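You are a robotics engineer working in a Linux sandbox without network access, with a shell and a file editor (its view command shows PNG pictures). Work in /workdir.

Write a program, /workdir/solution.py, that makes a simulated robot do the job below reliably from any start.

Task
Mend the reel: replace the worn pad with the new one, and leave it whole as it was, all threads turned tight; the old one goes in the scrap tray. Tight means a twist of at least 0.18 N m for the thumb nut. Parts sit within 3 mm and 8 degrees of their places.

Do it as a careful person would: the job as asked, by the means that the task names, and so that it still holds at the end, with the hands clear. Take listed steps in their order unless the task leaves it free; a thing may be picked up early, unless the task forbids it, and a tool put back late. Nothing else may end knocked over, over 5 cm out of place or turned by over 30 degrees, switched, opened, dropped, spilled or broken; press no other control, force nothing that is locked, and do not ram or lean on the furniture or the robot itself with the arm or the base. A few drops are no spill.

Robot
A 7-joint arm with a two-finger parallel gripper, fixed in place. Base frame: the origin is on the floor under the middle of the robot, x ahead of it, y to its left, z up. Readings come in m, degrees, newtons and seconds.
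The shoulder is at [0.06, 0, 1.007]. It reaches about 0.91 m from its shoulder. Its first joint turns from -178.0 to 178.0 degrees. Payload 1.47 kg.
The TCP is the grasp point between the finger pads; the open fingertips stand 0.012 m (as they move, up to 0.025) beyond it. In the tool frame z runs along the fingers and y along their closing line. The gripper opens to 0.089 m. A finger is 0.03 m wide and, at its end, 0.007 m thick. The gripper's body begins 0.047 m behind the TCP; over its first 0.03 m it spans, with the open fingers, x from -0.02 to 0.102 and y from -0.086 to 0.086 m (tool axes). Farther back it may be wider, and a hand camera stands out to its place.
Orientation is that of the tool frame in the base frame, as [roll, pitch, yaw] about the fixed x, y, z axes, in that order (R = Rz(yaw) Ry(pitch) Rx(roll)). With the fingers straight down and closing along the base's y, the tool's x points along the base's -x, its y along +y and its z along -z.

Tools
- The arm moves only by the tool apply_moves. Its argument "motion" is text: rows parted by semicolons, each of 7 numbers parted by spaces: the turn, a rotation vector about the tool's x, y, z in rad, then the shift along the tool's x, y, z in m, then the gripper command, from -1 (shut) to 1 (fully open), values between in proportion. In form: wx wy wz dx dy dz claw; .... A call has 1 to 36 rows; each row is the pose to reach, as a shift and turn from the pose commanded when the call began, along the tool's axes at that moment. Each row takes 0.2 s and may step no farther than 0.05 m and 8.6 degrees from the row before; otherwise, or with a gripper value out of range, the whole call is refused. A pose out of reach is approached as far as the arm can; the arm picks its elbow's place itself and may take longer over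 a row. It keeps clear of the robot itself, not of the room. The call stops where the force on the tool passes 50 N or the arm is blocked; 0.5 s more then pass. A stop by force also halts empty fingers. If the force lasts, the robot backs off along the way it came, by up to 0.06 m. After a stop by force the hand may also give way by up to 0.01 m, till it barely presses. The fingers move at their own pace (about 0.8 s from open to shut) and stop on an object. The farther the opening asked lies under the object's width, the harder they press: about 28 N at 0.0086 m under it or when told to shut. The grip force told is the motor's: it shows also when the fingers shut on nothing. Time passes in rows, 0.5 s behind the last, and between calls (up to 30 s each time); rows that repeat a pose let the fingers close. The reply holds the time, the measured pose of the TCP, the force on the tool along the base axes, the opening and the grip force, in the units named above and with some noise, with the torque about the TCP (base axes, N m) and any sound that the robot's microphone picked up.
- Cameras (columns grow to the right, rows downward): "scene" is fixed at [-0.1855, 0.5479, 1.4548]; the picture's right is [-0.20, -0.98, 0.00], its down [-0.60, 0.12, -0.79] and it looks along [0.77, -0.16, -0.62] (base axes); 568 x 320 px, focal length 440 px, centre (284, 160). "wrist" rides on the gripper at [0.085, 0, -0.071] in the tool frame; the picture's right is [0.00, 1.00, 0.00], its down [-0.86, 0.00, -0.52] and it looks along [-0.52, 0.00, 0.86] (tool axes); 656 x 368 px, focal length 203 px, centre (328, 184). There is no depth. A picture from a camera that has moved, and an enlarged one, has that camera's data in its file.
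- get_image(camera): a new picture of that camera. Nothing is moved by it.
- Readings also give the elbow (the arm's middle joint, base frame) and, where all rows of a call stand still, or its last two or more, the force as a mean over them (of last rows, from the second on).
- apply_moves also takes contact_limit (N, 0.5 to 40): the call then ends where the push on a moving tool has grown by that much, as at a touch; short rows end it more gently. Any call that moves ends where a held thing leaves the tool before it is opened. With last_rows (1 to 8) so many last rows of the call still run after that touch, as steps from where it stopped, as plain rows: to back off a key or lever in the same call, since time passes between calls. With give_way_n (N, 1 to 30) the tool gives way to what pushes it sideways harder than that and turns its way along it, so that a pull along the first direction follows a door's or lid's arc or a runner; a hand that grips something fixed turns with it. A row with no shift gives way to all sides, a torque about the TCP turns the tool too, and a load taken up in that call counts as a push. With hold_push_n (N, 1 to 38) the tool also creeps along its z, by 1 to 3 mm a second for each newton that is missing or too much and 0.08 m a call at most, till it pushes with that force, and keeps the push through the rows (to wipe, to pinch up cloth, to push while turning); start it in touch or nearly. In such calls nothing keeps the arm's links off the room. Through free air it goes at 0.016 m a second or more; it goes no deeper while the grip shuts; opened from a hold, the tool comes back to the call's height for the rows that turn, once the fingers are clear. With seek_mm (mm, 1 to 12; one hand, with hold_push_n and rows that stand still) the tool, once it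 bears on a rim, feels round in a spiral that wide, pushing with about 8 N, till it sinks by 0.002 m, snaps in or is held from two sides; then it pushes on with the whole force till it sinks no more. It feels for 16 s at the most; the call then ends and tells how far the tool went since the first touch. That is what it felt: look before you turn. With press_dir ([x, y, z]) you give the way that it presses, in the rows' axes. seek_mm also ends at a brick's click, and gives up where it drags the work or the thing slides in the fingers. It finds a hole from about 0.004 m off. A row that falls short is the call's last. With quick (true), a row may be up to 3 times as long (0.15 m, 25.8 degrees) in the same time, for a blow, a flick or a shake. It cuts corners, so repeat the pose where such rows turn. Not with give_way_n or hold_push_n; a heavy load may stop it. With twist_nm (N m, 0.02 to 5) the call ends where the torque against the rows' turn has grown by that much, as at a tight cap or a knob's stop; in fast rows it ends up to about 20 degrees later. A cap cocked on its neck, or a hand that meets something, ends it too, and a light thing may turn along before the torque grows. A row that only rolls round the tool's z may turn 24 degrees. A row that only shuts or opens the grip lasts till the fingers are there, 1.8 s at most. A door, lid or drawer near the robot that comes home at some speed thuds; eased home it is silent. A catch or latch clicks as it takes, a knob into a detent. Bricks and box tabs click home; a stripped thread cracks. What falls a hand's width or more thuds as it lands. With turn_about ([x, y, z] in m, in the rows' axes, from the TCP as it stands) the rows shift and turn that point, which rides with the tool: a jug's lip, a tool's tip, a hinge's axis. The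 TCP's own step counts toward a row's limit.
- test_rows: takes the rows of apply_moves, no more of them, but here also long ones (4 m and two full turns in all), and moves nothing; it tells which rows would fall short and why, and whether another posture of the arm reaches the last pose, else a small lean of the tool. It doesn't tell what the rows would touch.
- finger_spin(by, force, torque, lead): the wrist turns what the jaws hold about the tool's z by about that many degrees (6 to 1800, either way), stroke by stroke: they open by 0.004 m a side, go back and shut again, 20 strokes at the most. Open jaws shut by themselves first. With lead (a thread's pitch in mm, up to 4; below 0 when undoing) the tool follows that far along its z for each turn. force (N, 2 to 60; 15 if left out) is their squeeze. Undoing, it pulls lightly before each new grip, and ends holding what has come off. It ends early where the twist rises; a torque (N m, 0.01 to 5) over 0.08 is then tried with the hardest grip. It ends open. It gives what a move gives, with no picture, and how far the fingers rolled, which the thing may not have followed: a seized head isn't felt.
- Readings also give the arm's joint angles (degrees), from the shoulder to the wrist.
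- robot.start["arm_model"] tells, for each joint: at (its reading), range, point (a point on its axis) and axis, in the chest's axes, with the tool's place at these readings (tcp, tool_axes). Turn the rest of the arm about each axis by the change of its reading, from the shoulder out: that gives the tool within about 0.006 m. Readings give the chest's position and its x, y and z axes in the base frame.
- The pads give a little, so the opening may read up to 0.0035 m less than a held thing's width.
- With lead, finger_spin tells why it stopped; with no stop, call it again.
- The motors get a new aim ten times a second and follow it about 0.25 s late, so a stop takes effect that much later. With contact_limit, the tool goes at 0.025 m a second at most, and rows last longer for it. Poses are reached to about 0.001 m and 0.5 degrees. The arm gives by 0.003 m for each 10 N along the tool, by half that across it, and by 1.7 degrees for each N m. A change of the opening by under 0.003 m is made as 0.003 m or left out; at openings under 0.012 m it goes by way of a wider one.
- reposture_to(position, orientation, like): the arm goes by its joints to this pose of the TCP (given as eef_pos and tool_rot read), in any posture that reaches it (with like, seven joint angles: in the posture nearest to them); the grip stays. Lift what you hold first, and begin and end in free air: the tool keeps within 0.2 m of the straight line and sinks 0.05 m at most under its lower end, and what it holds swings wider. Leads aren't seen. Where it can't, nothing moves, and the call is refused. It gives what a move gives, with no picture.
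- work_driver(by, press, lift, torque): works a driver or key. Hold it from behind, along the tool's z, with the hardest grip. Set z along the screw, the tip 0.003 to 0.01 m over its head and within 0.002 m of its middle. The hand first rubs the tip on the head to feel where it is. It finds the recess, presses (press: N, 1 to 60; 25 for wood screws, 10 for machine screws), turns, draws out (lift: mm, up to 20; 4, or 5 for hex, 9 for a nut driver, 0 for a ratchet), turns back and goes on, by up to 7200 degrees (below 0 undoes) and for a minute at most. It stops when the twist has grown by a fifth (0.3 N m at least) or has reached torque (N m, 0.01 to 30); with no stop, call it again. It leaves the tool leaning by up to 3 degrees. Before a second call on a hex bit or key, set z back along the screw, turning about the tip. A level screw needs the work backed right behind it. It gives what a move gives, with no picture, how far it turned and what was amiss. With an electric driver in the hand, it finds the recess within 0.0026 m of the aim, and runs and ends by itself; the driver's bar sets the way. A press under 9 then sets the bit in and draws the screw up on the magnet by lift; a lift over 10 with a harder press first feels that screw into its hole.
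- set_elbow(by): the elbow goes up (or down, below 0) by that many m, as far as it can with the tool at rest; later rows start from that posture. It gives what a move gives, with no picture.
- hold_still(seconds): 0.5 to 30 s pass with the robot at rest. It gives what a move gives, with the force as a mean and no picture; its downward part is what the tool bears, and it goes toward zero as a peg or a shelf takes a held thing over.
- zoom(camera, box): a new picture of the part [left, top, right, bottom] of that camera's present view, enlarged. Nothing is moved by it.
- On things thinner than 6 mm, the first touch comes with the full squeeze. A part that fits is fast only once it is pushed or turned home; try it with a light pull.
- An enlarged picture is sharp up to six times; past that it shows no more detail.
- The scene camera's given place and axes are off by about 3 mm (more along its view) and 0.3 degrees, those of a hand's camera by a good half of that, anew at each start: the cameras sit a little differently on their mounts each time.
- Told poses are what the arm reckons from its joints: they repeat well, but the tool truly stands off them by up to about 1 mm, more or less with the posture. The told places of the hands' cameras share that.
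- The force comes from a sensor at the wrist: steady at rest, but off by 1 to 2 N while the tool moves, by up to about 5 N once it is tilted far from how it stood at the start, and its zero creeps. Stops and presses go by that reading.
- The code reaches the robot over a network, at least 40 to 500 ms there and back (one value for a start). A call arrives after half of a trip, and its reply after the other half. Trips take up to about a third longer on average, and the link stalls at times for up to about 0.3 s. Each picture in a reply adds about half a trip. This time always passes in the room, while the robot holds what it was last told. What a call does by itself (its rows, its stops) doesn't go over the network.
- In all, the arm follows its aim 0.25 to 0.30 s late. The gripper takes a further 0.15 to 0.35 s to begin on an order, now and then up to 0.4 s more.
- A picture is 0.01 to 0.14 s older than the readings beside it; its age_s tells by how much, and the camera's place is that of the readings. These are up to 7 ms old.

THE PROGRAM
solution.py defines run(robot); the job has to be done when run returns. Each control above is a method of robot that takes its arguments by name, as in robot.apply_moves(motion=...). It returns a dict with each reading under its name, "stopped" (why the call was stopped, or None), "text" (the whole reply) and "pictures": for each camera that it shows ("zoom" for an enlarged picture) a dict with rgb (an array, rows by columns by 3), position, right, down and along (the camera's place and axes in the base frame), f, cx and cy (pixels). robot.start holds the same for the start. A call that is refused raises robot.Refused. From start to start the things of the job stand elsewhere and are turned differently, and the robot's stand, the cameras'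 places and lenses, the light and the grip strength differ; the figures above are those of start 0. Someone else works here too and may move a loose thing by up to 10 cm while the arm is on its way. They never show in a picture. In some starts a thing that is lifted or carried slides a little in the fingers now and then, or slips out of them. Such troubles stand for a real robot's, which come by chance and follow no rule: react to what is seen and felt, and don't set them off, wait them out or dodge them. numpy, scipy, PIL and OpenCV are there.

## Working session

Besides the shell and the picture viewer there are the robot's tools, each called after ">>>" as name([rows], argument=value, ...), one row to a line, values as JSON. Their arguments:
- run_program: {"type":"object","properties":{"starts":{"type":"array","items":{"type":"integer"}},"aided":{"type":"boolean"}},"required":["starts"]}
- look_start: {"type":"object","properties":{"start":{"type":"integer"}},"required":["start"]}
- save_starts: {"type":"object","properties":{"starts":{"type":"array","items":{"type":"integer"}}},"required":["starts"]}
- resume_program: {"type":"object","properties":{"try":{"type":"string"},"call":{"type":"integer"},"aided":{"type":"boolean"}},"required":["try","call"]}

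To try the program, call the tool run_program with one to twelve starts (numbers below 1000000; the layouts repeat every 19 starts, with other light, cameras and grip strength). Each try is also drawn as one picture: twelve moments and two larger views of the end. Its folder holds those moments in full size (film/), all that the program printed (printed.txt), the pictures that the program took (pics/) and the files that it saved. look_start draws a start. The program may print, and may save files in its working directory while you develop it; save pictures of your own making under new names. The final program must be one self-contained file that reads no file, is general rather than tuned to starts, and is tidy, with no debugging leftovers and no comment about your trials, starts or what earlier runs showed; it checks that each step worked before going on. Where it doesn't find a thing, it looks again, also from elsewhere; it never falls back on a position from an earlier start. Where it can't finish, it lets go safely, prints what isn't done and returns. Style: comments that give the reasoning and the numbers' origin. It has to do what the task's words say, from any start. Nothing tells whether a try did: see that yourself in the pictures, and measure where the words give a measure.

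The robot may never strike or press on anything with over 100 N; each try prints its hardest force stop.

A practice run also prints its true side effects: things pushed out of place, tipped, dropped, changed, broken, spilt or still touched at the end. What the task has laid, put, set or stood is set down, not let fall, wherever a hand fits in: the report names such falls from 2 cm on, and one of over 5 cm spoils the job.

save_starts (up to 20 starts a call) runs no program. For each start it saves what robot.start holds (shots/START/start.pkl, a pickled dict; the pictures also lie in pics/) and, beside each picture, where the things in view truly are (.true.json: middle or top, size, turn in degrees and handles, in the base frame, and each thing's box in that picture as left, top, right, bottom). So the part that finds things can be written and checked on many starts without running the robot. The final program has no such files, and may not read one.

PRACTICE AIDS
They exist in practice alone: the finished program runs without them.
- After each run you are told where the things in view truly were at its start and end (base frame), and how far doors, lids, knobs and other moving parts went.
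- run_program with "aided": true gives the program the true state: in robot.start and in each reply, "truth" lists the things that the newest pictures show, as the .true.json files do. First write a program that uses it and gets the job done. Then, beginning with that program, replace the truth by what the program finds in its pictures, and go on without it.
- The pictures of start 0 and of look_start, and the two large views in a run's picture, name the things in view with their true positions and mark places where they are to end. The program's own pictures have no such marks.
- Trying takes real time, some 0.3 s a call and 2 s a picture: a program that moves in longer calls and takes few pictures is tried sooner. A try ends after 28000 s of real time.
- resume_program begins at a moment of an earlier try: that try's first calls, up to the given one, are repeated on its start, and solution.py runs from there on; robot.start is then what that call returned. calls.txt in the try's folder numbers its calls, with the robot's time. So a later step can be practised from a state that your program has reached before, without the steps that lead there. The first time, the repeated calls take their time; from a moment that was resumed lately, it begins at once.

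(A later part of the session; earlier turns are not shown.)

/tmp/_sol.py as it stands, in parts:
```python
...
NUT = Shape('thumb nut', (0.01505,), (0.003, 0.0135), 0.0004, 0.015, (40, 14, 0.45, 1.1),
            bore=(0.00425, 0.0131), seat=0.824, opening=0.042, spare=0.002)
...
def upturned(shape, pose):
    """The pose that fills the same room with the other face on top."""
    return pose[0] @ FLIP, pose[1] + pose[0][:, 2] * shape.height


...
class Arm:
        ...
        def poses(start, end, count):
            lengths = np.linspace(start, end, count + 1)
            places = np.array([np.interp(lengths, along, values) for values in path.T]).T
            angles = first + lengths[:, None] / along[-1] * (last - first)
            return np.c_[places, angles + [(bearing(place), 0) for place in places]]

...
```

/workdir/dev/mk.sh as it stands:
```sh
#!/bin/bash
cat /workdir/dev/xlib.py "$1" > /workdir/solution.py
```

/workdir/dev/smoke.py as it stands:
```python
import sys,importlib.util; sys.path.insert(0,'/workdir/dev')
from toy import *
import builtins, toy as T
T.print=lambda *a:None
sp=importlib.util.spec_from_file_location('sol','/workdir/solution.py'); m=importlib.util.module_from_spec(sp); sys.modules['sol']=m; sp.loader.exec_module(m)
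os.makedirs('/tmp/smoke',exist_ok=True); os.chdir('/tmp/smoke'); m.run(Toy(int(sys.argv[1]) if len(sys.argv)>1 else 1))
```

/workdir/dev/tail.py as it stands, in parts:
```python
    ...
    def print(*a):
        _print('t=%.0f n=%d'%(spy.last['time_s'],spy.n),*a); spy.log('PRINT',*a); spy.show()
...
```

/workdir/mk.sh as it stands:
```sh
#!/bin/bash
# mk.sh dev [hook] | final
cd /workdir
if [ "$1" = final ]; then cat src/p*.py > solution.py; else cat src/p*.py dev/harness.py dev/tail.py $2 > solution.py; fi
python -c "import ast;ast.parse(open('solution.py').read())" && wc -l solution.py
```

```bash
cd /workdir && cat src/p5_job.py
```

```text
# ---------------------------------------------------------------------------------- handling

def hand_points(part):
    """Points on the fingers, open and shut on a part, on the palm and round the wrist, in tool axes."""
    fingers = [(x, side * (gap / 2 + 0.008 + max(0, back - 0.012)), fingertip(gap) - back)
               for gap in (part.opening, part.width - 0.012)
               for x in (-0.015, 0, 0.015) for side in (-1, 1) for back in (0, 0.012, 0.03)]
    palm = itertools.product(np.linspace(-0.02, 0.102, 7), np.linspace(-0.086, 0.086, 9), [-0.047])
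    return np.array([*fingers, *palm, *(0.05 * circle(8) - 0.1 * UP)])


def grip_place(part, pose, tool):
    """The TCP that holds a part: at its usual depth, or past its middle if it lies askew."""
    along = tool[:, 2]
    axes, origin = upturned(part, pose) if pose[0][:, 2] @ along > 0 else pose
    askew = 1 + axes[:, 2] @ along
    tips = origin + axes[:, 2] * (part.spare + askew * (part.height / 2 - part.spare)) + along * askew * 0.006
    # A finger is 0.03 wide.  Where it leans, its corner has to clear the table, so that corner grips.
    rise = max(0.0, TABLE + 0.0015 + 0.015 * abs(tool[2, 0]) - tips[2])
    return tips + UP * rise + at(along, 0) * min(2.5 * rise, 0.013) - along * fingertip(part.width)


class Job(Bench):
    """The handling of the parts.  Each method checks its result and raises Trouble if it is amiss."""

    def __init__(self, robot):
        super().__init__(robot)
        self.tried = []                       # headings of the grips that have failed on this part

    @property
    def swing(self):
        """The lean of the hand at which the held part is level."""
        return float(np.degrees(np.arctan2(self.hold[0][0, 2], -self.hold[0][2, 2])))

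    def forget(self, part):
        if part in self.stack:
            self.stack.remove(part)
        return self.poses.pop(part, None)

    def crowding(self, points, part):
        """A cost for having these points of the hand in or near other things."""
        cost = 0.1 * self.table.cluttered(points).sum()
        for shape, pose in self.poses.items():
            heights = points[:, 2] - pose[1][2] - sag(shape, pose[0])
            for margin in (0.002, 0.006, 0.014) if shape is not part else ():
                top = np.where(apart(points, pose[1]) < shape.hub + margin, shape.height, shape.band[1])
                near = covers(shape, pose, points, margin) & (heights < top + margin)
                if shape is TRAY:             # only its walls are in the way
                    near &= ~covers(shape, pose, points, -margin - 0.003)
                cost += 0.02 / margin * near.any()
        return cost

    def attitude(self, part, pose, extra=0.0):
        """Heading and lean for taking a part at a pose, or for laying it there with extra lean.

        The palm clears the table at leans from -30 to 45, so each handling rights a part by up
        to 75 degrees: from upside down onto its edge, and from its edge onto its face.
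        """
        hand, options = hand_points(part), []
        for side in np.arange(-155, 156, 5):
            heading = bearing(pose[1]) + side
            ahead, across, upward = pose[0][:, 2] @ turn_by(UP * np.radians(heading))
            square = np.degrees(np.arctan2(-ahead, upward)) + extra
            # Leaning outward brings far places within reach.
            for lean in np.unique(np.clip(square + np.arange(-20, 21, 10), -30, 45)):
                tool = hand_axes(heading, lean)
                tcp = grip_place(part, pose, tool)
                cost = (self.crowding(tcp + hand @ tool.T, part)
                        + 40 * abs(across) + 0.2 * abs(square - lean)       # the fingers close across its axis
                        + 1000 * max(0, overreach(tcp + UP * 0.04, tool))
                        + 200 * max(0, 0.27 - apart(tcp - HAND * tool[:, 2], SHOULDER))     # the robot's column
                        + abs(side - 155) / 300                             # the camera keeps off the leaflet
                        + 0.1 * max(0, -lean * np.cos(np.radians(side)))    # a lean points away from the robot
                        + 6 * sum(abs(wrap(2 * (heading - failed))) < 35 for failed in self.tried))
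                options.append((cost, heading, lean, overreach(tcp, tool)))
        _, heading, lean, beyond = min(options)
        if beyond > 0:
            raise Trouble('the %s is out of reach' % part.name)
        return heading, lean

    def travel(self, place, heading, lean=0.0):
        """Go to a place of the TCP: low over the bare table, higher near the reel and unknown things."""
        arm = self.arm
        way = np.linspace(arm.aim, place, int(apart(arm.aim, place) / 0.02) + 2)
        if arm.part:
            # The palm of a leaning hand dips by up to 0.002 a degree, and it too has to pass over the reel.
            low = min(CARRY_LOW + 0.002 * max(0, abs(lean) - 5, abs(arm.lean) - 5), CARRY_HIGH)
            way[:, 2] = np.interp(apart(way, self.reel), [0.105, 0.135], [CARRY_HIGH, low])
            way[:, 2] += arm.tcp[2] - self.underside
        else:
            way[:, 2] = HOVER
        beside = way[:, None] + 0.03 * circle(8)
        if apart(arm.aim, place) > 0.05 and self.table.cluttered(beside[2:-2]).all(-1).any():
            way[:, 2] = OVERLOOK - 0.06
        way[-1] = within_reach(at(place, max(place[2], way[-1, 2])), hand_axes(heading, lean))
        if way[0, 2] < arm.aim[2]:            # no need to come down before setting off
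            way = way[1:]
        arm.move(*way, heading=heading, lean=lean, step=0.03)

    def over_reel(self):
        if not self.arm.part:
            self.arm.rise()
        self.travel(at(self.reel, 0), bearing(self.reel) + SIDE, self.swing if self.arm.part else 0.0)

    def whereabouts(self, shape):
        """Poses at which a loose thing may be: where it was, close by, then anywhere."""
        last = self.poses.get(shape)
        middle = last[1] if last else self.arm.tcp
        if last:
            yield last
        self.arm.rise(HOVER + 0.03)
        self.poses.pop(shape, None)
        yield from itertools.islice(self.candidates(self.arm.look(), shape, middle, 0.12), 3)
        yield from self.hunt(shape, middle)

    def ground(self, shape, place):
        """The height at which a thing would lie flat at a place."""
        if apart(place, self.reel) < 0.006:
            return shape.seat
        for under, height in ((BASE, PLATE), (TRAY, TRAY_FLOOR)):
            if under is not shape and under in self.poses and covers(under, self.poses[under], place, 0):
                return height
        return TABLE

    def confirm(self, shape, pose, least=FOUND):
        """Look closely at a thing that should be near this pose.  Returns its true pose, or None."""
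        view, inverted = self.arm.look(cage(shape, pose, 0.025)), tilt_of(pose[0]) > 135
        axes, origin = upturned(shape, pose) if inverted else pose      # the outline is alike either way up
        flat = axes if shape is TRAY else LEVEL
        guesses = search(view, shape, at(origin, self.ground(shape, origin)), 0, [flat], count=1)
        # A fit can catch on a groove or a shadow, so it is also begun a little to each side.
        guesses += [(score, (flat, place + 0.002 * step)) for score, (_, place) in guesses for step in circle(4)]
        if shape is not TRAY and (tilt_of(axes) > 0.5 or origin[2] > self.ground(shape, origin) + 0.001):
            guesses += search(view, shape, origin - UP * sag(shape, axes), 0, [ASKEW @ axes], count=1)
        for axes, origin in self.recognise(view, shape, guesses, least):
            pose = axes if tilt_of(axes) > 4 or shape is TRAY else LEVEL, origin
            if shape is NUT and tilt_of(axes) < 45 and (inverted or shows_boss(view, pose)):
                pose = upturned(shape, pose)
            self.poses[shape] = pose
            return pose
        return None

    def hover(self, part, pose):
        heading, lean = self.attitude(part, pose)
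        self.arm.rise()
        self.travel(grip_place(part, pose, hand_axes(heading, lean)), heading, lean)

    def approach(self, part):
        """Bring the open fingers just over a loose part; the last look comes as late as it can."""
        arm = self.arm
        for pose in self.whereabouts(part):
            self.hover(part, pose)
            if pose := self.confirm(part, pose):
                self.hover(part, pose)
                place = grip_place(part, pose, arm.aim_axes)
                top = pose[1][2] + sag(part, pose[0]) + part.height * pose[0][2, 2]
                low = max(top, SPINDLE_TOP if apart(place, self.reel) < 0.06 else 0) + 0.035
                arm.move(at(place, low), lean=arm.lean, gap=part.opening)
                if pose := self.confirm(part, pose):
                    return pose
        raise Trouble('the %s was not found' % part.name)

    def close_round(self, part, pose):
        """Lower the open fingers round a part."""
        arm = self.arm
        place = grip_place(part, pose, arm.aim_axes)
        if apart(place, arm.aim) > 0.0005 or arm.opening != part.opening:
            arm.move(at(place, arm.aim[2]), lean=arm.lean, gap=part.opening)
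        unloaded = arm.reply['contact_force'][2]
        if abs(place[2] - arm.aim[2]) > 0.0005 and (arm.feel(place, 4) or arm.reply['contact_force'][2] > unloaded + 2):
            if arm.tcp[2] > place[2] + 0.003:
                raise Trouble('the fingers landed on something at the ' + part.name)
            arm.move(arm.tcp + UP * 0.003, lean=arm.lean)       # the tips move out by that much as they shut

    def check_grip(self, part):
        # The pads give up to 0.0035, and the nut is 0.002 narrower across its flats.
        if not -0.006 < self.arm.gap - part.width < 0.003:
            raise Trouble('the fingers did not get hold of the ' + part.name)

    def take(self, part, pose):
        """Count the part that the fingers have closed on as held, and lift it clear."""
        arm = self.arm
        self.check_grip(part)
        axis, origin = pose[0][:, 2] @ arm.axes, (pose[1] - arm.tcp) @ arm.axes
        self.hold = turn_by([0, -np.arctan2(axis[0], -axis[2]), 0]) @ FLIP, origin * [1, 0, 1]
        self.forget(part)
        arm.part, self.tried = part, []
        self.lift()
        if not self.see_held():
            raise Trouble('the %s is not to be seen in the fingers' % part.name)

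    def lift(self):
        """Straight up, by feel, since the part may still be on the spindle.  If it catches, it is put back."""
        arm, part, start = self.arm, self.arm.part, self.arm.aim
        height = CARRY_HIGH if apart(arm.tcp, self.reel) < 0.06 else self.underside + 0.015
        if height > self.underside + 0.001 and arm.feel(start + UP * (height - self.underside), 6):
            arm.feel(start - UP * 0.001, 3)
            arm.release(part.opening)
            raise Trouble('the %s caught on something' % part.name)

    def fetch(self, part):
        """Pick a part up from the stack or from wherever it lies."""
        if not self.on_spindle(part):
            pose = self.approach(part)
            self.tried.append(self.arm.heading)
        elif part is NUT:
            return self.unscrew()
        else:
            self.over_reel()
            self.check_top(part)
            pose = self.poses[part]
        self.close_round(part, pose)
        self.arm.grip(0)
        self.take(part, pose)

    def on_spindle(self, part):
        """Whether a part is in the stack.  One that was lost over the reel may have fallen back there."""
        if part not in [*self.stack, *self.poses, self.arm.part] and apart(self.arm.tcp, self.reel) < 0.06:
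            self.over_reel()
            view, fits = self.look_at_reel(), [(0.0, NUT.seat)]
            self.stack.append(part)
            for level in np.linspace(NUT.seat, THREAD_START, 3 if part is NUT else 1):
                self.nut_level = level
                if met := self.fit_reel([view], self.poses[BASE], 0.004, top=0.002):
                    fits.append((met[part], self.poses[part][1][2]))
            share, level = max(fits)
            if share < (FOUND + SURE) / 2:    # the blue flange's hub is as wide as the nut, and half fits it
                self.forget(part)
            elif part is NUT:
                self.nut_level = level
        return part in self.stack

    def check_top(self, part):
        """See that the part is the top of the stack, at its height; if not, it counts as loose."""
        level = self.nut_level if part is NUT else part.seat
        met = self.see_reel(top=0.002)
        if met[part] < FOUND or abs(self.poses[part][1][2] - level) > 0.003:
            self.forget(part)
            raise Trouble('the %s is not in its place on the spindle' % part.name)

    def carry(self, place):
        """Bring the held part over a place, as level as the hand can hold it."""
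        arm = self.arm
        heading, lean = self.attitude(arm.part, (LEVEL, place), self.swing)
        self.travel(place - at(hand_axes(heading, lean) @ self.hold[1], 0), heading, lean)
        self.see_held()

    def set_down(self, place):
        """Lower the held part till it bears on the surface at place, and only then let go."""
        arm, part = self.arm, self.arm.part
        arm.move(arm.aim + at(place - self.held[1], place[2] + 0.02 - self.underside), lean=arm.lean)
        # A tilted part swings level between the fingers before it bears, so its middle has to get down.
        touched = arm.feel(arm.aim + UP * (place[2] - 0.006 - self.held[1][2]), 3)
        doubt = 0.003 if self.see_held() and tilt_of(self.held[0]) < 10 else 0.015
        if not touched or self.underside > place[2] + doubt:
            self.table.block(place, part.radius)
            raise Trouble('something is under the ' + part.name)
        self.poses[part] = resting(part, self.held, place[2])
        arm.release(part.opening)
        arm.rise()
        if not self.confirm(part, self.poses[part], LIKELY):
            raise Trouble('the %s does not lie where it was put' % part.name)

    def park(self, part):
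        """Lay a part on the bare table, leaving room for those that have yet to come off."""
        waiting = self.stack[1:] if WORN in self.stack else []
        place = self.table.spots([part] + waiting, self.poses)[part]
        self.carry(place)
        self.set_down(place)

    def scrap(self, part):
        """Lay a part in the middle of the tray, which is measured from right above."""
        for pose in self.whereabouts(TRAY):
            self.poses[TRAY] = pose
            self.carry(at(pose[1], TRAY_FLOOR))
            if pose := self.confirm(TRAY, pose):
                self.set_down(at(pose[1], TRAY_FLOOR))
                if not covers(TRAY, pose, self.poses[part][1], -part.radius):
                    raise Trouble('the %s is not inside the tray' % part.name)
                return
        raise Trouble('the scrap tray was not found')

    def centre(self):
        """Bring the held part level and over the spindle, seeing both from one place of the camera."""
        arm = self.arm
        for _ in range(4):
            if not self.see_held():
                raise Trouble('the %s is not to be seen in the fingers' % arm.part.name)
            self.see_reel()
            # The roll goes over the white flange's hub, the other parts over the spindle.
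            target = at(self.poses[WHITE][1] if arm.part is ROLL else self.reel, SPINDLE_TOP + 0.005)
            near = apart(target, self.held[1]) < 0.002 and abs(self.swing - arm.lean) < 2
            arm.move(target - hand_axes(arm.heading, self.swing) @ self.hold[1], lean=self.swing)
            if near:
                return
        raise Trouble('the %s could not be centred' % arm.part.name)

    def lower_to(self, seat, radius):
        """Feel the held part down the spindle.  It may catch on the tip, the ledge and the hub."""
        arm = self.arm
        caught = np.inf
        for _ in range(10):
            touched = arm.feel(arm.aim + UP * (min(seat - self.underside, 0) - 0.003), 4)
            if abs(self.underside - seat) > 0.0015:     # it may have slid in the fingers
                self.see_held()
            if self.underside < seat + 0.002:
                if touched:
                    return True
            elif self.underside > caught - 0.001:
                break
            else:
                caught = self.underside
                arm.wiggle(radius)
        return False

    def put_on(self, part):
        """Slip a part over the spindle and let go of it once it is down."""
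        arm, seat = self.arm, THREAD_START if part is NUT else part.seat
        self.over_reel()
        for radius in (0.001, 0.0016, 0.0025):          # the bores have 0.3 mm of play
            self.centre()
            if self.lower_to(seat, radius):
                break
            self.lift()
        else:
            raise Trouble('the %s does not go down the spindle' % part.name)
        if part is NUT:
            arm.turn(STROKE, hold_push_n=4)             # a light push lets the thread take it
            self.nut_level = self.underside
        self.stack.append(part)
        arm.release(part.opening)

    def build(self, part):
        """Put a part on, unless an earlier attempt has, and see that it lies in its place."""
        if part not in self.stack:
            self.shift(part, self.put_on)
        self.over_reel()
        self.check_top(part)

    def reach_nut(self, side):
        """Put the open fingers round the nut, with the wrist at one end of its range."""
        arm = self.arm
        if apart(arm.aim, self.reel) > 0.005 or abs(arm.lean) > 0.7:
            arm.release(NUT.opening)
            self.over_reel()
        arm.turn(arm.heading - bearing(self.reel) - side, gap=NUT.opening)
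        self.check_top(NUT)
        self.nut_level = max(self.poses[NUT][1][2], NUT.seat)
        self.close_round(NUT, (LEVEL, at(self.reel, self.nut_level)))

    def unscrew(self):
        """Undo the nut stroke by stroke, and near the thread's end try whether it lifts off."""
        arm = self.arm
        for _ in range(16):                             # the thread is seven strokes long
            self.reach_nut(-SIDE)
            arm.turn(-STROKE, -LEAD, gap=0)
            self.check_grip(NUT)
            self.nut_level = min(self.nut_level + LEAD, THREAD_START)
            if self.nut_level > THREAD_START - 0.0015 and not arm.feel(arm.aim + UP * 0.005, 3):
                return self.take(NUT, (LEVEL, arm.tcp - UP * NUT.drop))
        raise Trouble('the thumb nut does not come off')

    def screw_in(self):
        """One stroke down the thread, slow near the seat.  Returns whether the twist stayed low."""
        arm = self.arm
        self.reach_nut(SIDE)
        left = self.nut_level - NUT.seat
        if self.nut_level > THREAD_START - 0.0012:
            free = arm.turn(STROKE, gap=0, hold_push_n=4)
        else:
            free = arm.turn(STROKE, min(LEAD, left), gap=0, step=9.1 if left < 0.003 else 22.6, twist_nm=0.15)
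        self.check_grip(NUT)
        self.nut_level -= min(LEAD, left)
        return free

    def snug(self):
        """Turn on in small steps, reading the twist at the wrist.  Returns whether the nut is tight."""
        arm = self.arm
        if arm.heading - bearing(self.reel) < 80 - SIDE:        # too little of the wrist's range is left
            arm.turn(-90, gap=NUT.opening)
            arm.grip(0)
        # The twist builds up over some 30 degrees, and the fingers may first slip on by one flat, 45.
        # A long mean is sure enough at a lower twist, so the reel is never dragged far round.
        twists = [0.0] * 10
        for _ in range(40):
            arm.turn(2)
            twists.append(arm.reply['ft_torque'][2])
            if np.mean(twists[-3:]) > TIGHT or np.mean(twists[-10:]) > 0.24:
                return True
        return False

    def tighten(self):
        """Put the nut on and screw it down; it has to be tight by the twist and seated by the look."""
        if not self.on_spindle(NUT):
            self.shift(NUT, self.put_on)
        if not any(not self.screw_in() and self.snug() for _ in range(14)):
            raise Trouble('the thumb nut does not get tight')
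        self.arm.release(NUT.opening)
        self.arm.rise()
        self.nut_level = NUT.seat
        self.check_top(NUT)

    def shift(self, part, deliver):
        """Fetch a part and deliver it.  One that sits badly in the fingers is laid down and taken anew."""
        if not self.arm.part:
            self.fetch(part)
        slide = self.hold[1] - [0, 0, part.drop]
        if deliver != self.park and (abs(self.swing) > 8 or np.linalg.norm(slide) > 0.01):
            self.park(part)
            raise Trouble('the %s sat badly in the fingers' % part.name)
        deliver(part)

    def back_off(self):
        """Get clear after a trouble, keeping what is held."""
        arm = self.arm
        if arm.part:
            self.lift()
        else:
            arm.release(max(arm.gap + 0.012, NUT.opening))
        if arm.cramped:
            arm.straighten()
        elif not arm.part:
            arm.rise()

    def persist(self, step, *arguments):
        """Do a step; after a trouble, look again and go on from how things are then."""
        for attempt in range(8):
            try:
                if attempt:
                    self.back_off()
                return step(*arguments)
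            except Trouble as trouble:
                print('Trying again: %s.' % trouble)
        raise Trouble('eight attempts failed')

    def prepare(self):
        self.arm.straighten()
        self.find_reel()
        self.survey()
        self.calibrate()

    def withdraw(self):
        """Leave the hand empty and clear.  A held part is parked, or else set down right below."""
        arm = self.arm
        with suppress(Trouble):
            self.back_off()
            if arm.part:
                self.park(arm.part)
        with suppress(Trouble):
            if arm.part:
                arm.feel(at(arm.aim, TABLE), 3)
                arm.release(arm.part.opening)
        with suppress(Trouble):
            arm.rise(0.95)                    # the fingertips end 0.09 over the nut


def run(robot):
    job = Job(robot)
    steps = [('find the reel, the new pad and the tray', job.prepare)]
    steps += [('take off the ' + part.name, job.shift, part, job.park) for part in (NUT, BLUE, ROLL, WHITE)]
    steps += [('lay the worn pad in the scrap tray', job.shift, WORN, job.scrap)]
    steps += [('put on the ' + part.name, job.build, part) for part in (NEW, WHITE, ROLL, BLUE)]
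    steps += [('screw the thumb nut on tight', job.tighten)]
    try:
        while steps:
            job.persist(*steps[0][1:])
            steps.pop(0)
        print('Done: the reel is whole with the new pad, the nut is tight and the worn pad is in the tray.')
    except Trouble as trouble:
        print('Stopped, as %s.  Not done: %s.' % (trouble, '; '.join(step[0] for step in steps)))
    finally:
        job.withdraw()
```

```bash
cd /workdir && cat dev/hook_drop.py dev/hook_miss.py dev/harness.py dev/tail.py dev/show.py; ls runs | tail -40
```

```text
def HOOK(job,spy):
    # practice: open the fingers at random moments of a carry, and miss the nut now and then
    rng=np.random.default_rng(int(abs(spy.start['pictures']['wrist']['rgb'][::7,::7].astype(int).sum())))
    arm=job.arm; send=arm.send
    carries=[(p.name,b) for p in (NUT,BLUE,ROLL,WHITE) for b in (False,True)]+[(WORN.name,False),(NEW.name,True)]
    plan={carries[i]:rng.choice([0.0,0.015,0.03,0.045,0.06,0.08,0.11]) for i in rng.choice(10,3,replace=False)}
    _print('plan',{k:float(v) for k,v in plan.items()})
    def wrapped(rows,gap=None,**o):
        part=arm.part
        key=part and (part.name,NEW in job.stack or part is NEW)
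        if key in plan and not o and gap is None and np.any(np.array(rows)[:,3:]):
            P=np.array([arm.aim+arm.aim_axes@r[3:] for r in rows]); d=apart(P,job.reel); d0=apart(arm.aim,job.reel); want=plan[key]+0.003
            hit=np.nonzero(d<want if key[1] else d>want-0.003)[0]
            if len(hit) and job.underside+P[hit[0],2]-arm.aim[2]>0.77:
                k=hit[0]; a=np.array(rows[k-1]) if k else np.zeros(6); da=d[k-1] if k else d0
                s=np.clip((plan[key]-da)/(d[k]-da+1e-9),0.02,1); del plan[key]
                send(list(rows[:k])+[a+s*(np.array(rows[k])-a)])
                arm.part=None; send([[0.0]*6],gap=part.width+0.006); arm.part=part
                _print('DROP',key,'%.3f from the reel'%apart(arm.tcp,job.reel)); spy.log('DROP',key)
                send([[0.0]*6],gap=0)
        return send(rows,gap=gap,**o)
    arm.send=wrapped
    real=job.check_top; count={}; miss=[(('thumb nut',bool(rng.integers(2))),int(rng.integers(1,7)))] if rng.random()<0.5 else []
    def check(part):
        key=(part.name,NEW in job.stack); count[key]=count.get(key,0)+1
        if (key,count[key]) in miss:
            job.see_reel(top=0.002); job.forget(part); raise Trouble('FAKE miss of the '+part.name)
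        real(part)
    job.check_top=check

def HOOK(job,spy):
    # practice: make the check of the stack's top fail wrongly now and then
    real=job.check_top; count={}
    def check(part):
        key=(part.name,NEW in job.stack); count[key]=count.get(key,0)+1
        if (key,count[key]) in [(('thumb nut',False),3),(('ribbon roll',False),1),(('white flange',True),1),(('thumb nut',True),5)]:
            job.see_reel(top=0.002); job.forget(part); raise Trouble('FAKE miss of the '+part.name)
        real(part)
    job.check_top=check
import pickle, time, traceback
import numpy as _np
class Spy:
    """wraps the robot in practice: logs calls, keeps pictures with the truth"""
    def __init__(s,robot):
        s.r=robot; s.start=robot.start; s.Refused=robot.Refused; s.n=0; s.truth={}; s.pics=[]; s.tag=''; s.last=robot.start
        s.f=open('log.txt','w'); s.note(robot.start)
        for cam,p in robot.start.get('pictures',{}).items(): s.keep('start',cam,p)
    def log(s,*a): s.f.write(' '.join(map(str,a))+'\n'); s.f.flush()
    def note(s,r):
        for t in r.get('truth',[]) or []:
            if 'centre' in t: s.truth[t['name']]=dict(t,n=s.n)
    def keep(s,tag,cam,p):
        from scipy.spatial.transform import Rotation
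        s.pics.append(dict(tag=tag,cam=cam,n=s.n,pic=p,p=_np.array(s.last['eef_pos']),R=Rotation.from_euler('xyz',s.last['tool_rot'],degrees=True).as_matrix(),gap=s.last['finger_gap'],truth=dict(s.truth)))
    def __getattr__(s,name):
        def call(**kw):
            t0=time.time(); r=getattr(s.r,name)(**kw); s.n+=1; s.note(r); dt=time.time()-t0
            if 'eef_pos' in r: s.last=r
            if name in('zoom','get_image'):
                for p in r['pictures'].values(): s.keep(s.tag,kw['camera'],p)
                s.log(s.n,name,s.tag)
            elif name=='test_rows': s.log(s.n,name,r['text'][:300])
            else:
                extra=[l[:110] for l in r['text'].split('\n') if not l.startswith(('time_s','eef_pos','tool_rot','contact_force','ft_torque','finger_gap','gripper_force','joint angles','elbow','chest','joints allow','mean force','stopped'))]
                s.log(s.n,'[%.0fs]'%dt,name if name!='apply_moves' else 'mv%d'%(kw['motion'].count(';')+1),{k:v for k,v in kw.items() if k!='motion'} or '','t',r.get('time_s'),r.get('eef_pos'),r.get('tool_rot'),'F',r.get('contact_force'),'T',r.get('ft_torque'),'gap',r.get('finger_gap'),r.get('gripper_force'),'J',[round(a) for a in r['joint angles']],('STOP '+r['stopped'][8:70]) if r['stopped'] else '',extra or '')
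            return r
        return call
    def T(s,name): return _np.array(s.truth[name]['centre'])
    def show(s):
        for k,t in s.truth.items():
            if any(w in k for w in('reel','pad','roll','nut','tray')): s.log('   ',k,t['centre'],t['yaw'],t['tilt'],t['foot_top_z'],t['n'])
    def dump(s): pickle.dump(s.pics,open('log.pkl','wb'))

# ---- practice wrapper
import inspect as _inspect
_run, _fit, _print = run, fit, print
def _where():
    names=[f.function for f in _inspect.stack(0)]
    return '>'.join(n for n in names[::-1] if hasattr(Job,n) and n not in('persist','shift'))
HOOK=None
def run(robot):
    global fit, print
    t0=time.time(); spy=Spy(robot)
    def fit(views,scene_of,spread,reach,mounted=False):
        x,met=_fit(views,scene_of,spread,reach,mounted); sc=scene_of(x); s=next(iter(sc)) if BASE not in sc else [q for q in sc if q in (WORN,NEW,WHITE,ROLL,BLUE,NUT,BASE) and q in JOB[0].stack+[BASE]][-1]
        spy.log('      fit',_where(),' '.join('%s %.2f'%(k.name.split()[0],m) for k,m in met.items() if m),'|',s.name,np.round(sc[s][1],4).tolist(),'tilt %.1f'%tilt_of(sc[s][0]),
                'reel %s yaw %.1f'%(np.round(sc[BASE][1][:2],4).tolist(),direction(sc[BASE][0][:,0])) if BASE in sc else '')
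        spy.pics[-1].setdefault('fits',[]).append({k.name:(v,met[k]) for k,v in sc.items()}); spy.pics[-1]['mount']=JOB[0].arm.mount; spy.pics[-1]['tag']=_where()
        return x,met
    def print(*a):
        _print('t=%.0f n=%d'%(spy.last['time_s'],spy.n),*a); spy.log('PRINT',*a); spy.show()
    JOB=[]; init=Job.__init__
    def grab(self,r): JOB.append(self); init(self,r); HOOK and HOOK(self,spy)
    Job.__init__=grab
    try: _run(spy)
    except Exception as e: spy.log(traceback.format_exc()); _print('EXC',repr(e)[:200],[f.name+':'+str(f.lineno) for f in traceback.extract_tb(e.__traceback__)][-4:])
    spy.dump(); _print('real min',round((time.time()-t0)/60))
# show.py run:n,run:n,... [scale] [cols] : pictures with the fitted outlines of the best fit
import sys; sys.path.insert(0,'/workdir/dev')
from lib import *
SH={s.name:s for s in (NUT,BLUE,ROLL,WHITE,WORN,NEW,BASE,SPINDLE,TRAY)}
ims=[];lab=[];C={}
for a in sys.argv[1].split(','):
  if ':' in a: d,a=a.split(':'); d=sorted(glob.glob('runs/*'+d))[-1]
  if d not in C: C[d]=load(d)
  for l in C[d]:
    if l['n']==int(a) and l['cam']=='wrist':
        v=mk(l,np.full(3,200.),l.get('mount',np.zeros(6)))
        f=max(l['fits'],key=lambda f:list(f.values())[0][1]) if l.get('fits') else {}
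        ims.append(draw(v,{SH[k]:p for k,(p,m) in f.items()})); lab.append('%s %d %s'%(d[-4:],l['n'],' '.join('%s %.2f'%(k[:4],m) for k,(p,m) in f.items())))
sheet(ims,lab,'m1.png',int(sys.argv[3]) if len(sys.argv)>3 else 2,float(sys.argv[2]) if len(sys.argv)>2 else 1)
013_start60
013_start63
013_start66
013_start68
013_start69
013_start70
013_start72
013_start74
013_start75
015_start69
015_start70
015_start8
016_start107
016_start108
016_start70
016_start77
016_start79
016_start85
016_start87
016_start88
016_start89
016_start90
016_start92
016_start93
017_start108
017_start85
017_start89
017_start93
018_start108
018_start57
018_start58
018_start59
018_start60
018_start63
018_start66
018_start68
018_start69
018_start85
018_start89
018_start93
```

```bash
cd /workdir && cat > dev/hook_flip.py <<'EOF'
def HOOK(job,spy):
    # practice: believe once that the parked nut is upside down, so that it is really turned over and back
    real=job.tighten; done=[]
    def tighten():
        if not done:
            done.append(1); job.poses[NUT]=upturned(NUT,job.poses[NUT]); print('FAKE upturned nut')
        real()
    job.tighten=tighten
EOF
./mk.sh dev dev/hook_flip.py && timeout 560 python dev/smoke.py 2>&1 | tail -8
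```

```text
1461 solution.py
t=260 n=187 FAKE upturned nut
t=280 n=204 Trying again: the thumb nut sat badly in the fingers.
t=374 n=251 Done: the reel is whole with the new pad, the nut is tight and the worn pad is in the tray.
real min 1
```

>>> run_program(starts=[76,78,80,81,83,86], aided=true)

```text
start 76: the program ran to its end; ended at 466 s after 287 calls; force stops 0; side effects: none; picture: runs/019_start76/film.png
truly, at the start (base frame, m): reel base middle [0.443, 0.56, 0.789], turned -80.0 degrees; new pad middle [0.553, 0.438, 0.744], turned 175.0 degrees; white reel flange middle [0.443, 0.56, 0.79], turned -80.0 degrees; satin ribbon roll middle [0.443, 0.56, 0.795], turned -80.0 degrees; blue reel flange middle [0.443, 0.56, 0.816], turned -80.0 degrees; thumb nut middle [0.443, 0.56, 0.831], turned -80.0 degrees; scrap tray top [0.602, 0.305, 0.744], turned -30.0 degrees; green serger cone middle [0.071, 0.665, 0.787], turned -135.0 degrees; cone holder middle [-0.028, 0.721, 0.76], turned -135.0 degrees; thread mast middle [0.191, 0.785, 0.835], turned -135.0 degrees
truly, at the end (base frame, m): reel base middle [0.443, 0.56, 0.789], turned -80.0 degrees; white reel flange middle [0.443, 0.561, 0.79], turned -80.0 degrees; satin ribbon roll middle [0.443, 0.562, 0.795], turned -79.0 degrees; blue reel flange middle [0.443, 0.561, 0.816], turned -80.0 degrees; thumb nut middle [0.443, 0.56, 0.831], turned 135.0 degrees; worn pad middle [0.602, 0.306, 0.748], turned 146.0 degrees; scrap tray top [0.602, 0.305, 0.744], turned -30.0 degrees; leaflet middle [0.607, 0.695, 0.873], turned -45.0 degrees; thread mast middle [0.191, 0.785, 0.835], turned -135.0 degrees; scrap tray middle [0.602, 0.305, 0.75], turned -30.0 degrees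; mast block middle [0.191, 0.785, 0.76], turned -45.0 degrees; green serger cone middle [0.071, 0.665, 0.787], turned -135.0 degrees
t=320 n=204 FAKE upturned nut
t=336 n=215 Trying again: the thumb nut slipped out of the fingers.
t=361 n=237 Trying again: the thumb nut sat badly in the fingers.
t=463 n=285 Done: the reel is whole with the new pad, the nut is tight and the worn pad is in the tray.
real min 42

start 78: the program ran to its end; ended at 618 s after 338 calls; force stops 0; side effects: none; picture: runs/019_start78/film.png
truly, at the start (base frame, m): reel base middle [0.436, 0.534, 0.789], turned -52.0 degrees; new pad middle [0.243, 0.553, 0.744], turned 88.0 degrees; white reel flange middle [0.436, 0.534, 0.79], turned -52.0 degrees; satin ribbon roll middle [0.436, 0.534, 0.795], turned -52.0 degrees; blue reel flange middle [0.436, 0.534, 0.816], turned -52.0 degrees; thumb nut middle [0.436, 0.534, 0.831], turned -52.0 degrees; scrap tray top [0.444, 0.283, 0.744], turned 116.0 degrees; green serger cone middle [-0.036, 0.771, 0.787], turned -135.0 degrees; thread mast middle [0.085, 0.891, 0.835], turned -135.0 degrees; cone holder middle [-0.135, 0.827, 0.76], turned -135.0 degrees; yellow serger cone middle [-0.05, 0.898, 0.787], turned -135.0 degrees; mast block middle [0.085, 0.891, 0.76], turned -45.0 degrees
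truly, at the end (base frame, m): reel base middle [0.436, 0.535, 0.789], turned -52.0 degrees; white reel flange middle [0.436, 0.535, 0.79], turned -51.0 degrees; blue reel flange middle [0.436, 0.535, 0.816], turned -52.0 degrees; thumb nut middle [0.436, 0.535, 0.831], turned -3.0 degrees; worn pad middle [0.445, 0.282, 0.748], turned -79.0 degrees; scrap tray top [0.444, 0.283, 0.744], turned 116.0 degrees; leaflet middle [0.506, 0.76, 0.873], turned -40.0 degrees; scrap tray middle [0.444, 0.283, 0.75], turned 116.0 degrees; pink blossom middle [0.658, 0.262, 0.744], turned -135.0 degrees; leaf pair middle [0.583, 0.195, 0.744], turned -70.0 degrees; flower center middle [0.527, 0.145, 0.748], turned -135.0 degrees
t=353 n=198 FAKE upturned nut
t=377 n=215 Trying again: the thumb nut sat badly in the fingers.
t=383 n=218 Trying again: the arm fell short of a place.
t=427 n=241 Trying again: the thumb nut sat badly in the fingers.
t=451 n=260 Trying again: the thumb nut sat badly in the fingers.
t=460 n=263 Trying again: the arm fell short of a place.
t=503 n=285 Trying again: the thumb nut sat badly in the fingers.
t=614 n=336 Done: the reel is whole with the new pad, the nut is tight and the worn pad is in the tray.
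real min 54

start 80: the program ran to its end; ended at 444 s after 285 calls; force stops 0; side effects: reel nut on the floor; picture: runs/019_start80/film.png
truly, at the start (base frame, m): reel base middle [0.298, 0.462, 0.789], turned -83.0 degrees; new pad middle [0.502, 0.437, 0.744], turned 32.0 degrees; white reel flange middle [0.298, 0.462, 0.79], turned -83.0 degrees; satin ribbon roll middle [0.298, 0.462, 0.795], turned -83.0 degrees; blue reel flange middle [0.298, 0.462, 0.816], turned -83.0 degrees; thumb nut middle [0.298, 0.462, 0.831], turned -83.0 degrees; scrap tray top [0.553, 0.248, 0.744], turned -166.0 degrees; flower center middle [0.597, 0.074, 0.748], turned -135.0 degrees; scrap tray middle [0.553, 0.248, 0.75], turned -166.0 degrees; leaf pair middle [0.654, 0.124, 0.744], turned -70.0 degrees; leaf pair middle [0.651, 0.014, 0.744], turned -35.0 degrees; flower center middle [0.718, 0.053, 0.748], turned -135.0 degrees; pink blossom middle [0.728, 0.191, 0.744], turned -135.0 degrees; purple blossom middle [0.781, 0.117, 0.744], turned -118.0 degrees
truly, at the end (base frame, m): reel base middle [0.298, 0.462, 0.789], turned -83.0 degrees; white reel flange middle [0.298, 0.462, 0.79], turned -83.0 degrees; satin ribbon roll middle [0.298, 0.463, 0.795], turned -84.0 degrees; blue reel flange middle [0.298, 0.463, 0.816], turned -82.0 degrees; thumb nut middle [0.56, 0.607, 0.014], turned 19.0 degrees; worn pad middle [0.552, 0.248, 0.748], turned -177.0 degrees; scrap tray top [0.553, 0.248, 0.744], turned -166.0 degrees; scrap tray middle [0.553, 0.248, 0.75], turned -166.0 degrees
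t=305 n=190 FAKE upturned nut
t=327 n=208 Trying again: the thumb nut sat badly in the fingers.
t=333 n=211 Trying again: the arm fell short of a place.
t=375 n=234 Trying again: the thumb nut sat badly in the fingers.
t=397 n=253 Trying again: the thumb nut sat badly in the fingers.
t=418 n=265 Trying again: the arm fell short of a place.
t=424 n=270 Trying again: the arm fell short of a place.
t=431 n=274 Trying again: the arm fell short of a place.
t=435 n=277 Trying again: the thumb nut caught on something.
t=435 n=277 Stopped, as eight attempts failed.  Not done: screw the thumb nut on tight.
real min 30

start 81: the program ran to its end; ended at 517 s after 293 calls; force stops 0; side effects: reel nut on the floor; picture: runs/019_start81/film.png
truly, at the start (base frame, m): reel base middle [0.329, 0.589, 0.789], turned -45.0 degrees; new pad middle [0.541, 0.473, 0.744], turned -23.0 degrees; white reel flange middle [0.329, 0.589, 0.79], turned -45.0 degrees; blue reel flange middle [0.329, 0.589, 0.816], turned -45.0 degrees; thumb nut middle [0.329, 0.589, 0.831], turned -45.0 degrees; scrap tray top [0.5, 0.28, 0.744], turned 80.0 degrees; flower center middle [0.597, 0.145, 0.748], turned -135.0 degrees; scrap tray middle [0.5, 0.28, 0.75], turned 80.0 degrees; leaf pair middle [0.651, 0.085, 0.744], turned -35.0 degrees; leaf pair middle [0.654, 0.195, 0.744], turned -70.0 degrees; flower center middle [0.718, 0.124, 0.748], turned -135.0 degrees
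truly, at the end (base frame, m): reel base middle [0.329, 0.589, 0.789], turned -45.0 degrees; white reel flange middle [0.329, 0.59, 0.79], turned -44.0 degrees; blue reel flange middle [0.329, 0.59, 0.816], turned -45.0 degrees; thumb nut middle [-0.02, 0.991, 0.041], turned -162.0 degrees; worn pad middle [0.5, 0.279, 0.748], turned -81.0 degrees; scrap tray top [0.5, 0.28, 0.744], turned 80.0 degrees; scrap tray middle [0.5, 0.28, 0.75], turned 80.0 degrees
t=363 n=196 FAKE upturned nut
t=388 n=214 Trying again: the thumb nut sat badly in the fingers.
t=395 n=217 Trying again: the arm fell short of a place.
t=440 n=240 Trying again: the thumb nut sat badly in the fingers.
t=466 n=259 Trying again: the thumb nut sat badly in the fingers.
t=492 n=272 Trying again: the arm fell short of a place.
t=499 n=276 Trying again: the arm fell short of a place.
t=505 n=280 Trying again: the arm fell short of a place.
t=512 n=284 Trying again: the arm fell short of a place.
t=512 n=284 Stopped, as eight attempts failed.  Not done: screw the thumb nut on tight.
real min 35

start 83: the program ran to its end; ended at 451 s after 296 calls; force stops 0; side effects: reel nut on the floor; picture: runs/019_start83/film.png
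truly, at the start (base frame, m): reel base middle [0.174, 0.567, 0.789], turned -15.0 degrees; new pad middle [0.382, 0.456, 0.744], turned -85.0 degrees; white reel flange middle [0.174, 0.567, 0.79], turned -15.0 degrees; satin ribbon roll middle [0.174, 0.567, 0.795], turned -15.0 degrees; blue reel flange middle [0.174, 0.567, 0.816], turned -15.0 degrees; thumb nut middle [0.174, 0.567, 0.831], turned -15.0 degrees; scrap tray top [0.439, 0.286, 0.744], turned -65.0 degrees; thread mast middle [0.014, 0.82, 0.835], turned -135.0 degrees; green serger cone middle [-0.106, 0.7, 0.787], turned -135.0 degrees
truly, at the end (base frame, m): reel base middle [0.174, 0.567, 0.789], turned -15.0 degrees; white reel flange middle [0.174, 0.567, 0.79], turned -13.0 degrees; satin ribbon roll middle [0.174, 0.568, 0.795], turned -16.0 degrees; blue reel flange middle [0.174, 0.567, 0.816], turned -12.0 degrees; thumb nut middle [-0.372, 0.165, 0.049], turned 131.0 degrees; worn pad middle [0.439, 0.287, 0.748], turned -60.0 degrees; scrap tray top [0.439, 0.286, 0.744], turned -65.0 degrees
t=316 n=198 FAKE upturned nut
t=340 n=216 Trying again: the thumb nut sat badly in the fingers.
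t=346 n=219 Trying again: the arm fell short of a place.
t=386 n=242 Trying again: the thumb nut sat badly in the fingers.
t=408 n=261 Trying again: the thumb nut sat badly in the fingers.
t=432 n=275 Trying again: the arm fell short of a place.
t=437 n=279 Trying again: the arm fell short of a place.
t=441 n=283 Trying again: the arm fell short of a place.
t=447 n=287 Trying again: the arm fell short of a place.
t=447 n=287 Stopped, as eight attempts failed.  Not done: screw the thumb nut on tight.
real min 33

start 86: the program ran to its end; ended at 466 s after 306 calls; force stops 0; side effects: reel nut on the floor; picture: runs/019_start86/film.png
truly, at the start (base frame, m): reel base middle [0.297, 0.518, 0.789], turned -40.0 degrees; new pad middle [0.45, 0.296, 0.744], turned 82.0 degrees; white reel flange middle [0.297, 0.518, 0.79], turned -40.0 degrees; satin ribbon roll middle [0.297, 0.518, 0.795], turned -40.0 degrees; blue reel flange middle [0.297, 0.518, 0.816], turned -40.0 degrees; thumb nut middle [0.297, 0.518, 0.831], turned -40.0 degrees; scrap tray top [0.52, 0.439, 0.744], turned -137.0 degrees
truly, at the end (base frame, m): reel base middle [0.297, 0.518, 0.789], turned -40.0 degrees; white reel flange middle [0.297, 0.518, 0.79], turned -39.0 degrees; satin ribbon roll middle [0.297, 0.519, 0.795], turned -39.0 degrees; blue reel flange middle [0.297, 0.518, 0.816], turned -39.0 degrees; thumb nut middle [0.402, 0.906, 0.039], turned 59.0 degrees; worn pad middle [0.52, 0.438, 0.748], turned -113.0 degrees; scrap tray top [0.52, 0.439, 0.744], turned -137.0 degrees; scrap tray middle [0.52, 0.439, 0.75], turned -137.0 degrees
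t=330 n=208 FAKE upturned nut
t=353 n=226 Trying again: the thumb nut sat badly in the fingers.
t=360 n=229 Trying again: the arm fell short of a place.
t=401 n=253 Trying again: the thumb nut sat badly in the fingers.
t=422 n=272 Trying again: the thumb nut sat badly in the fingers.
t=446 n=285 Trying again: the arm fell short of a place.
t=452 n=289 Trying again: the arm fell short of a place.
t=456 n=293 Trying again: the arm fell short of a place.
t=462 n=297 Trying again: the arm fell short of a place.
t=462 n=297 Stopped, as eight attempts failed.  Not done: screw the thumb nut on tight.
real min 33
```

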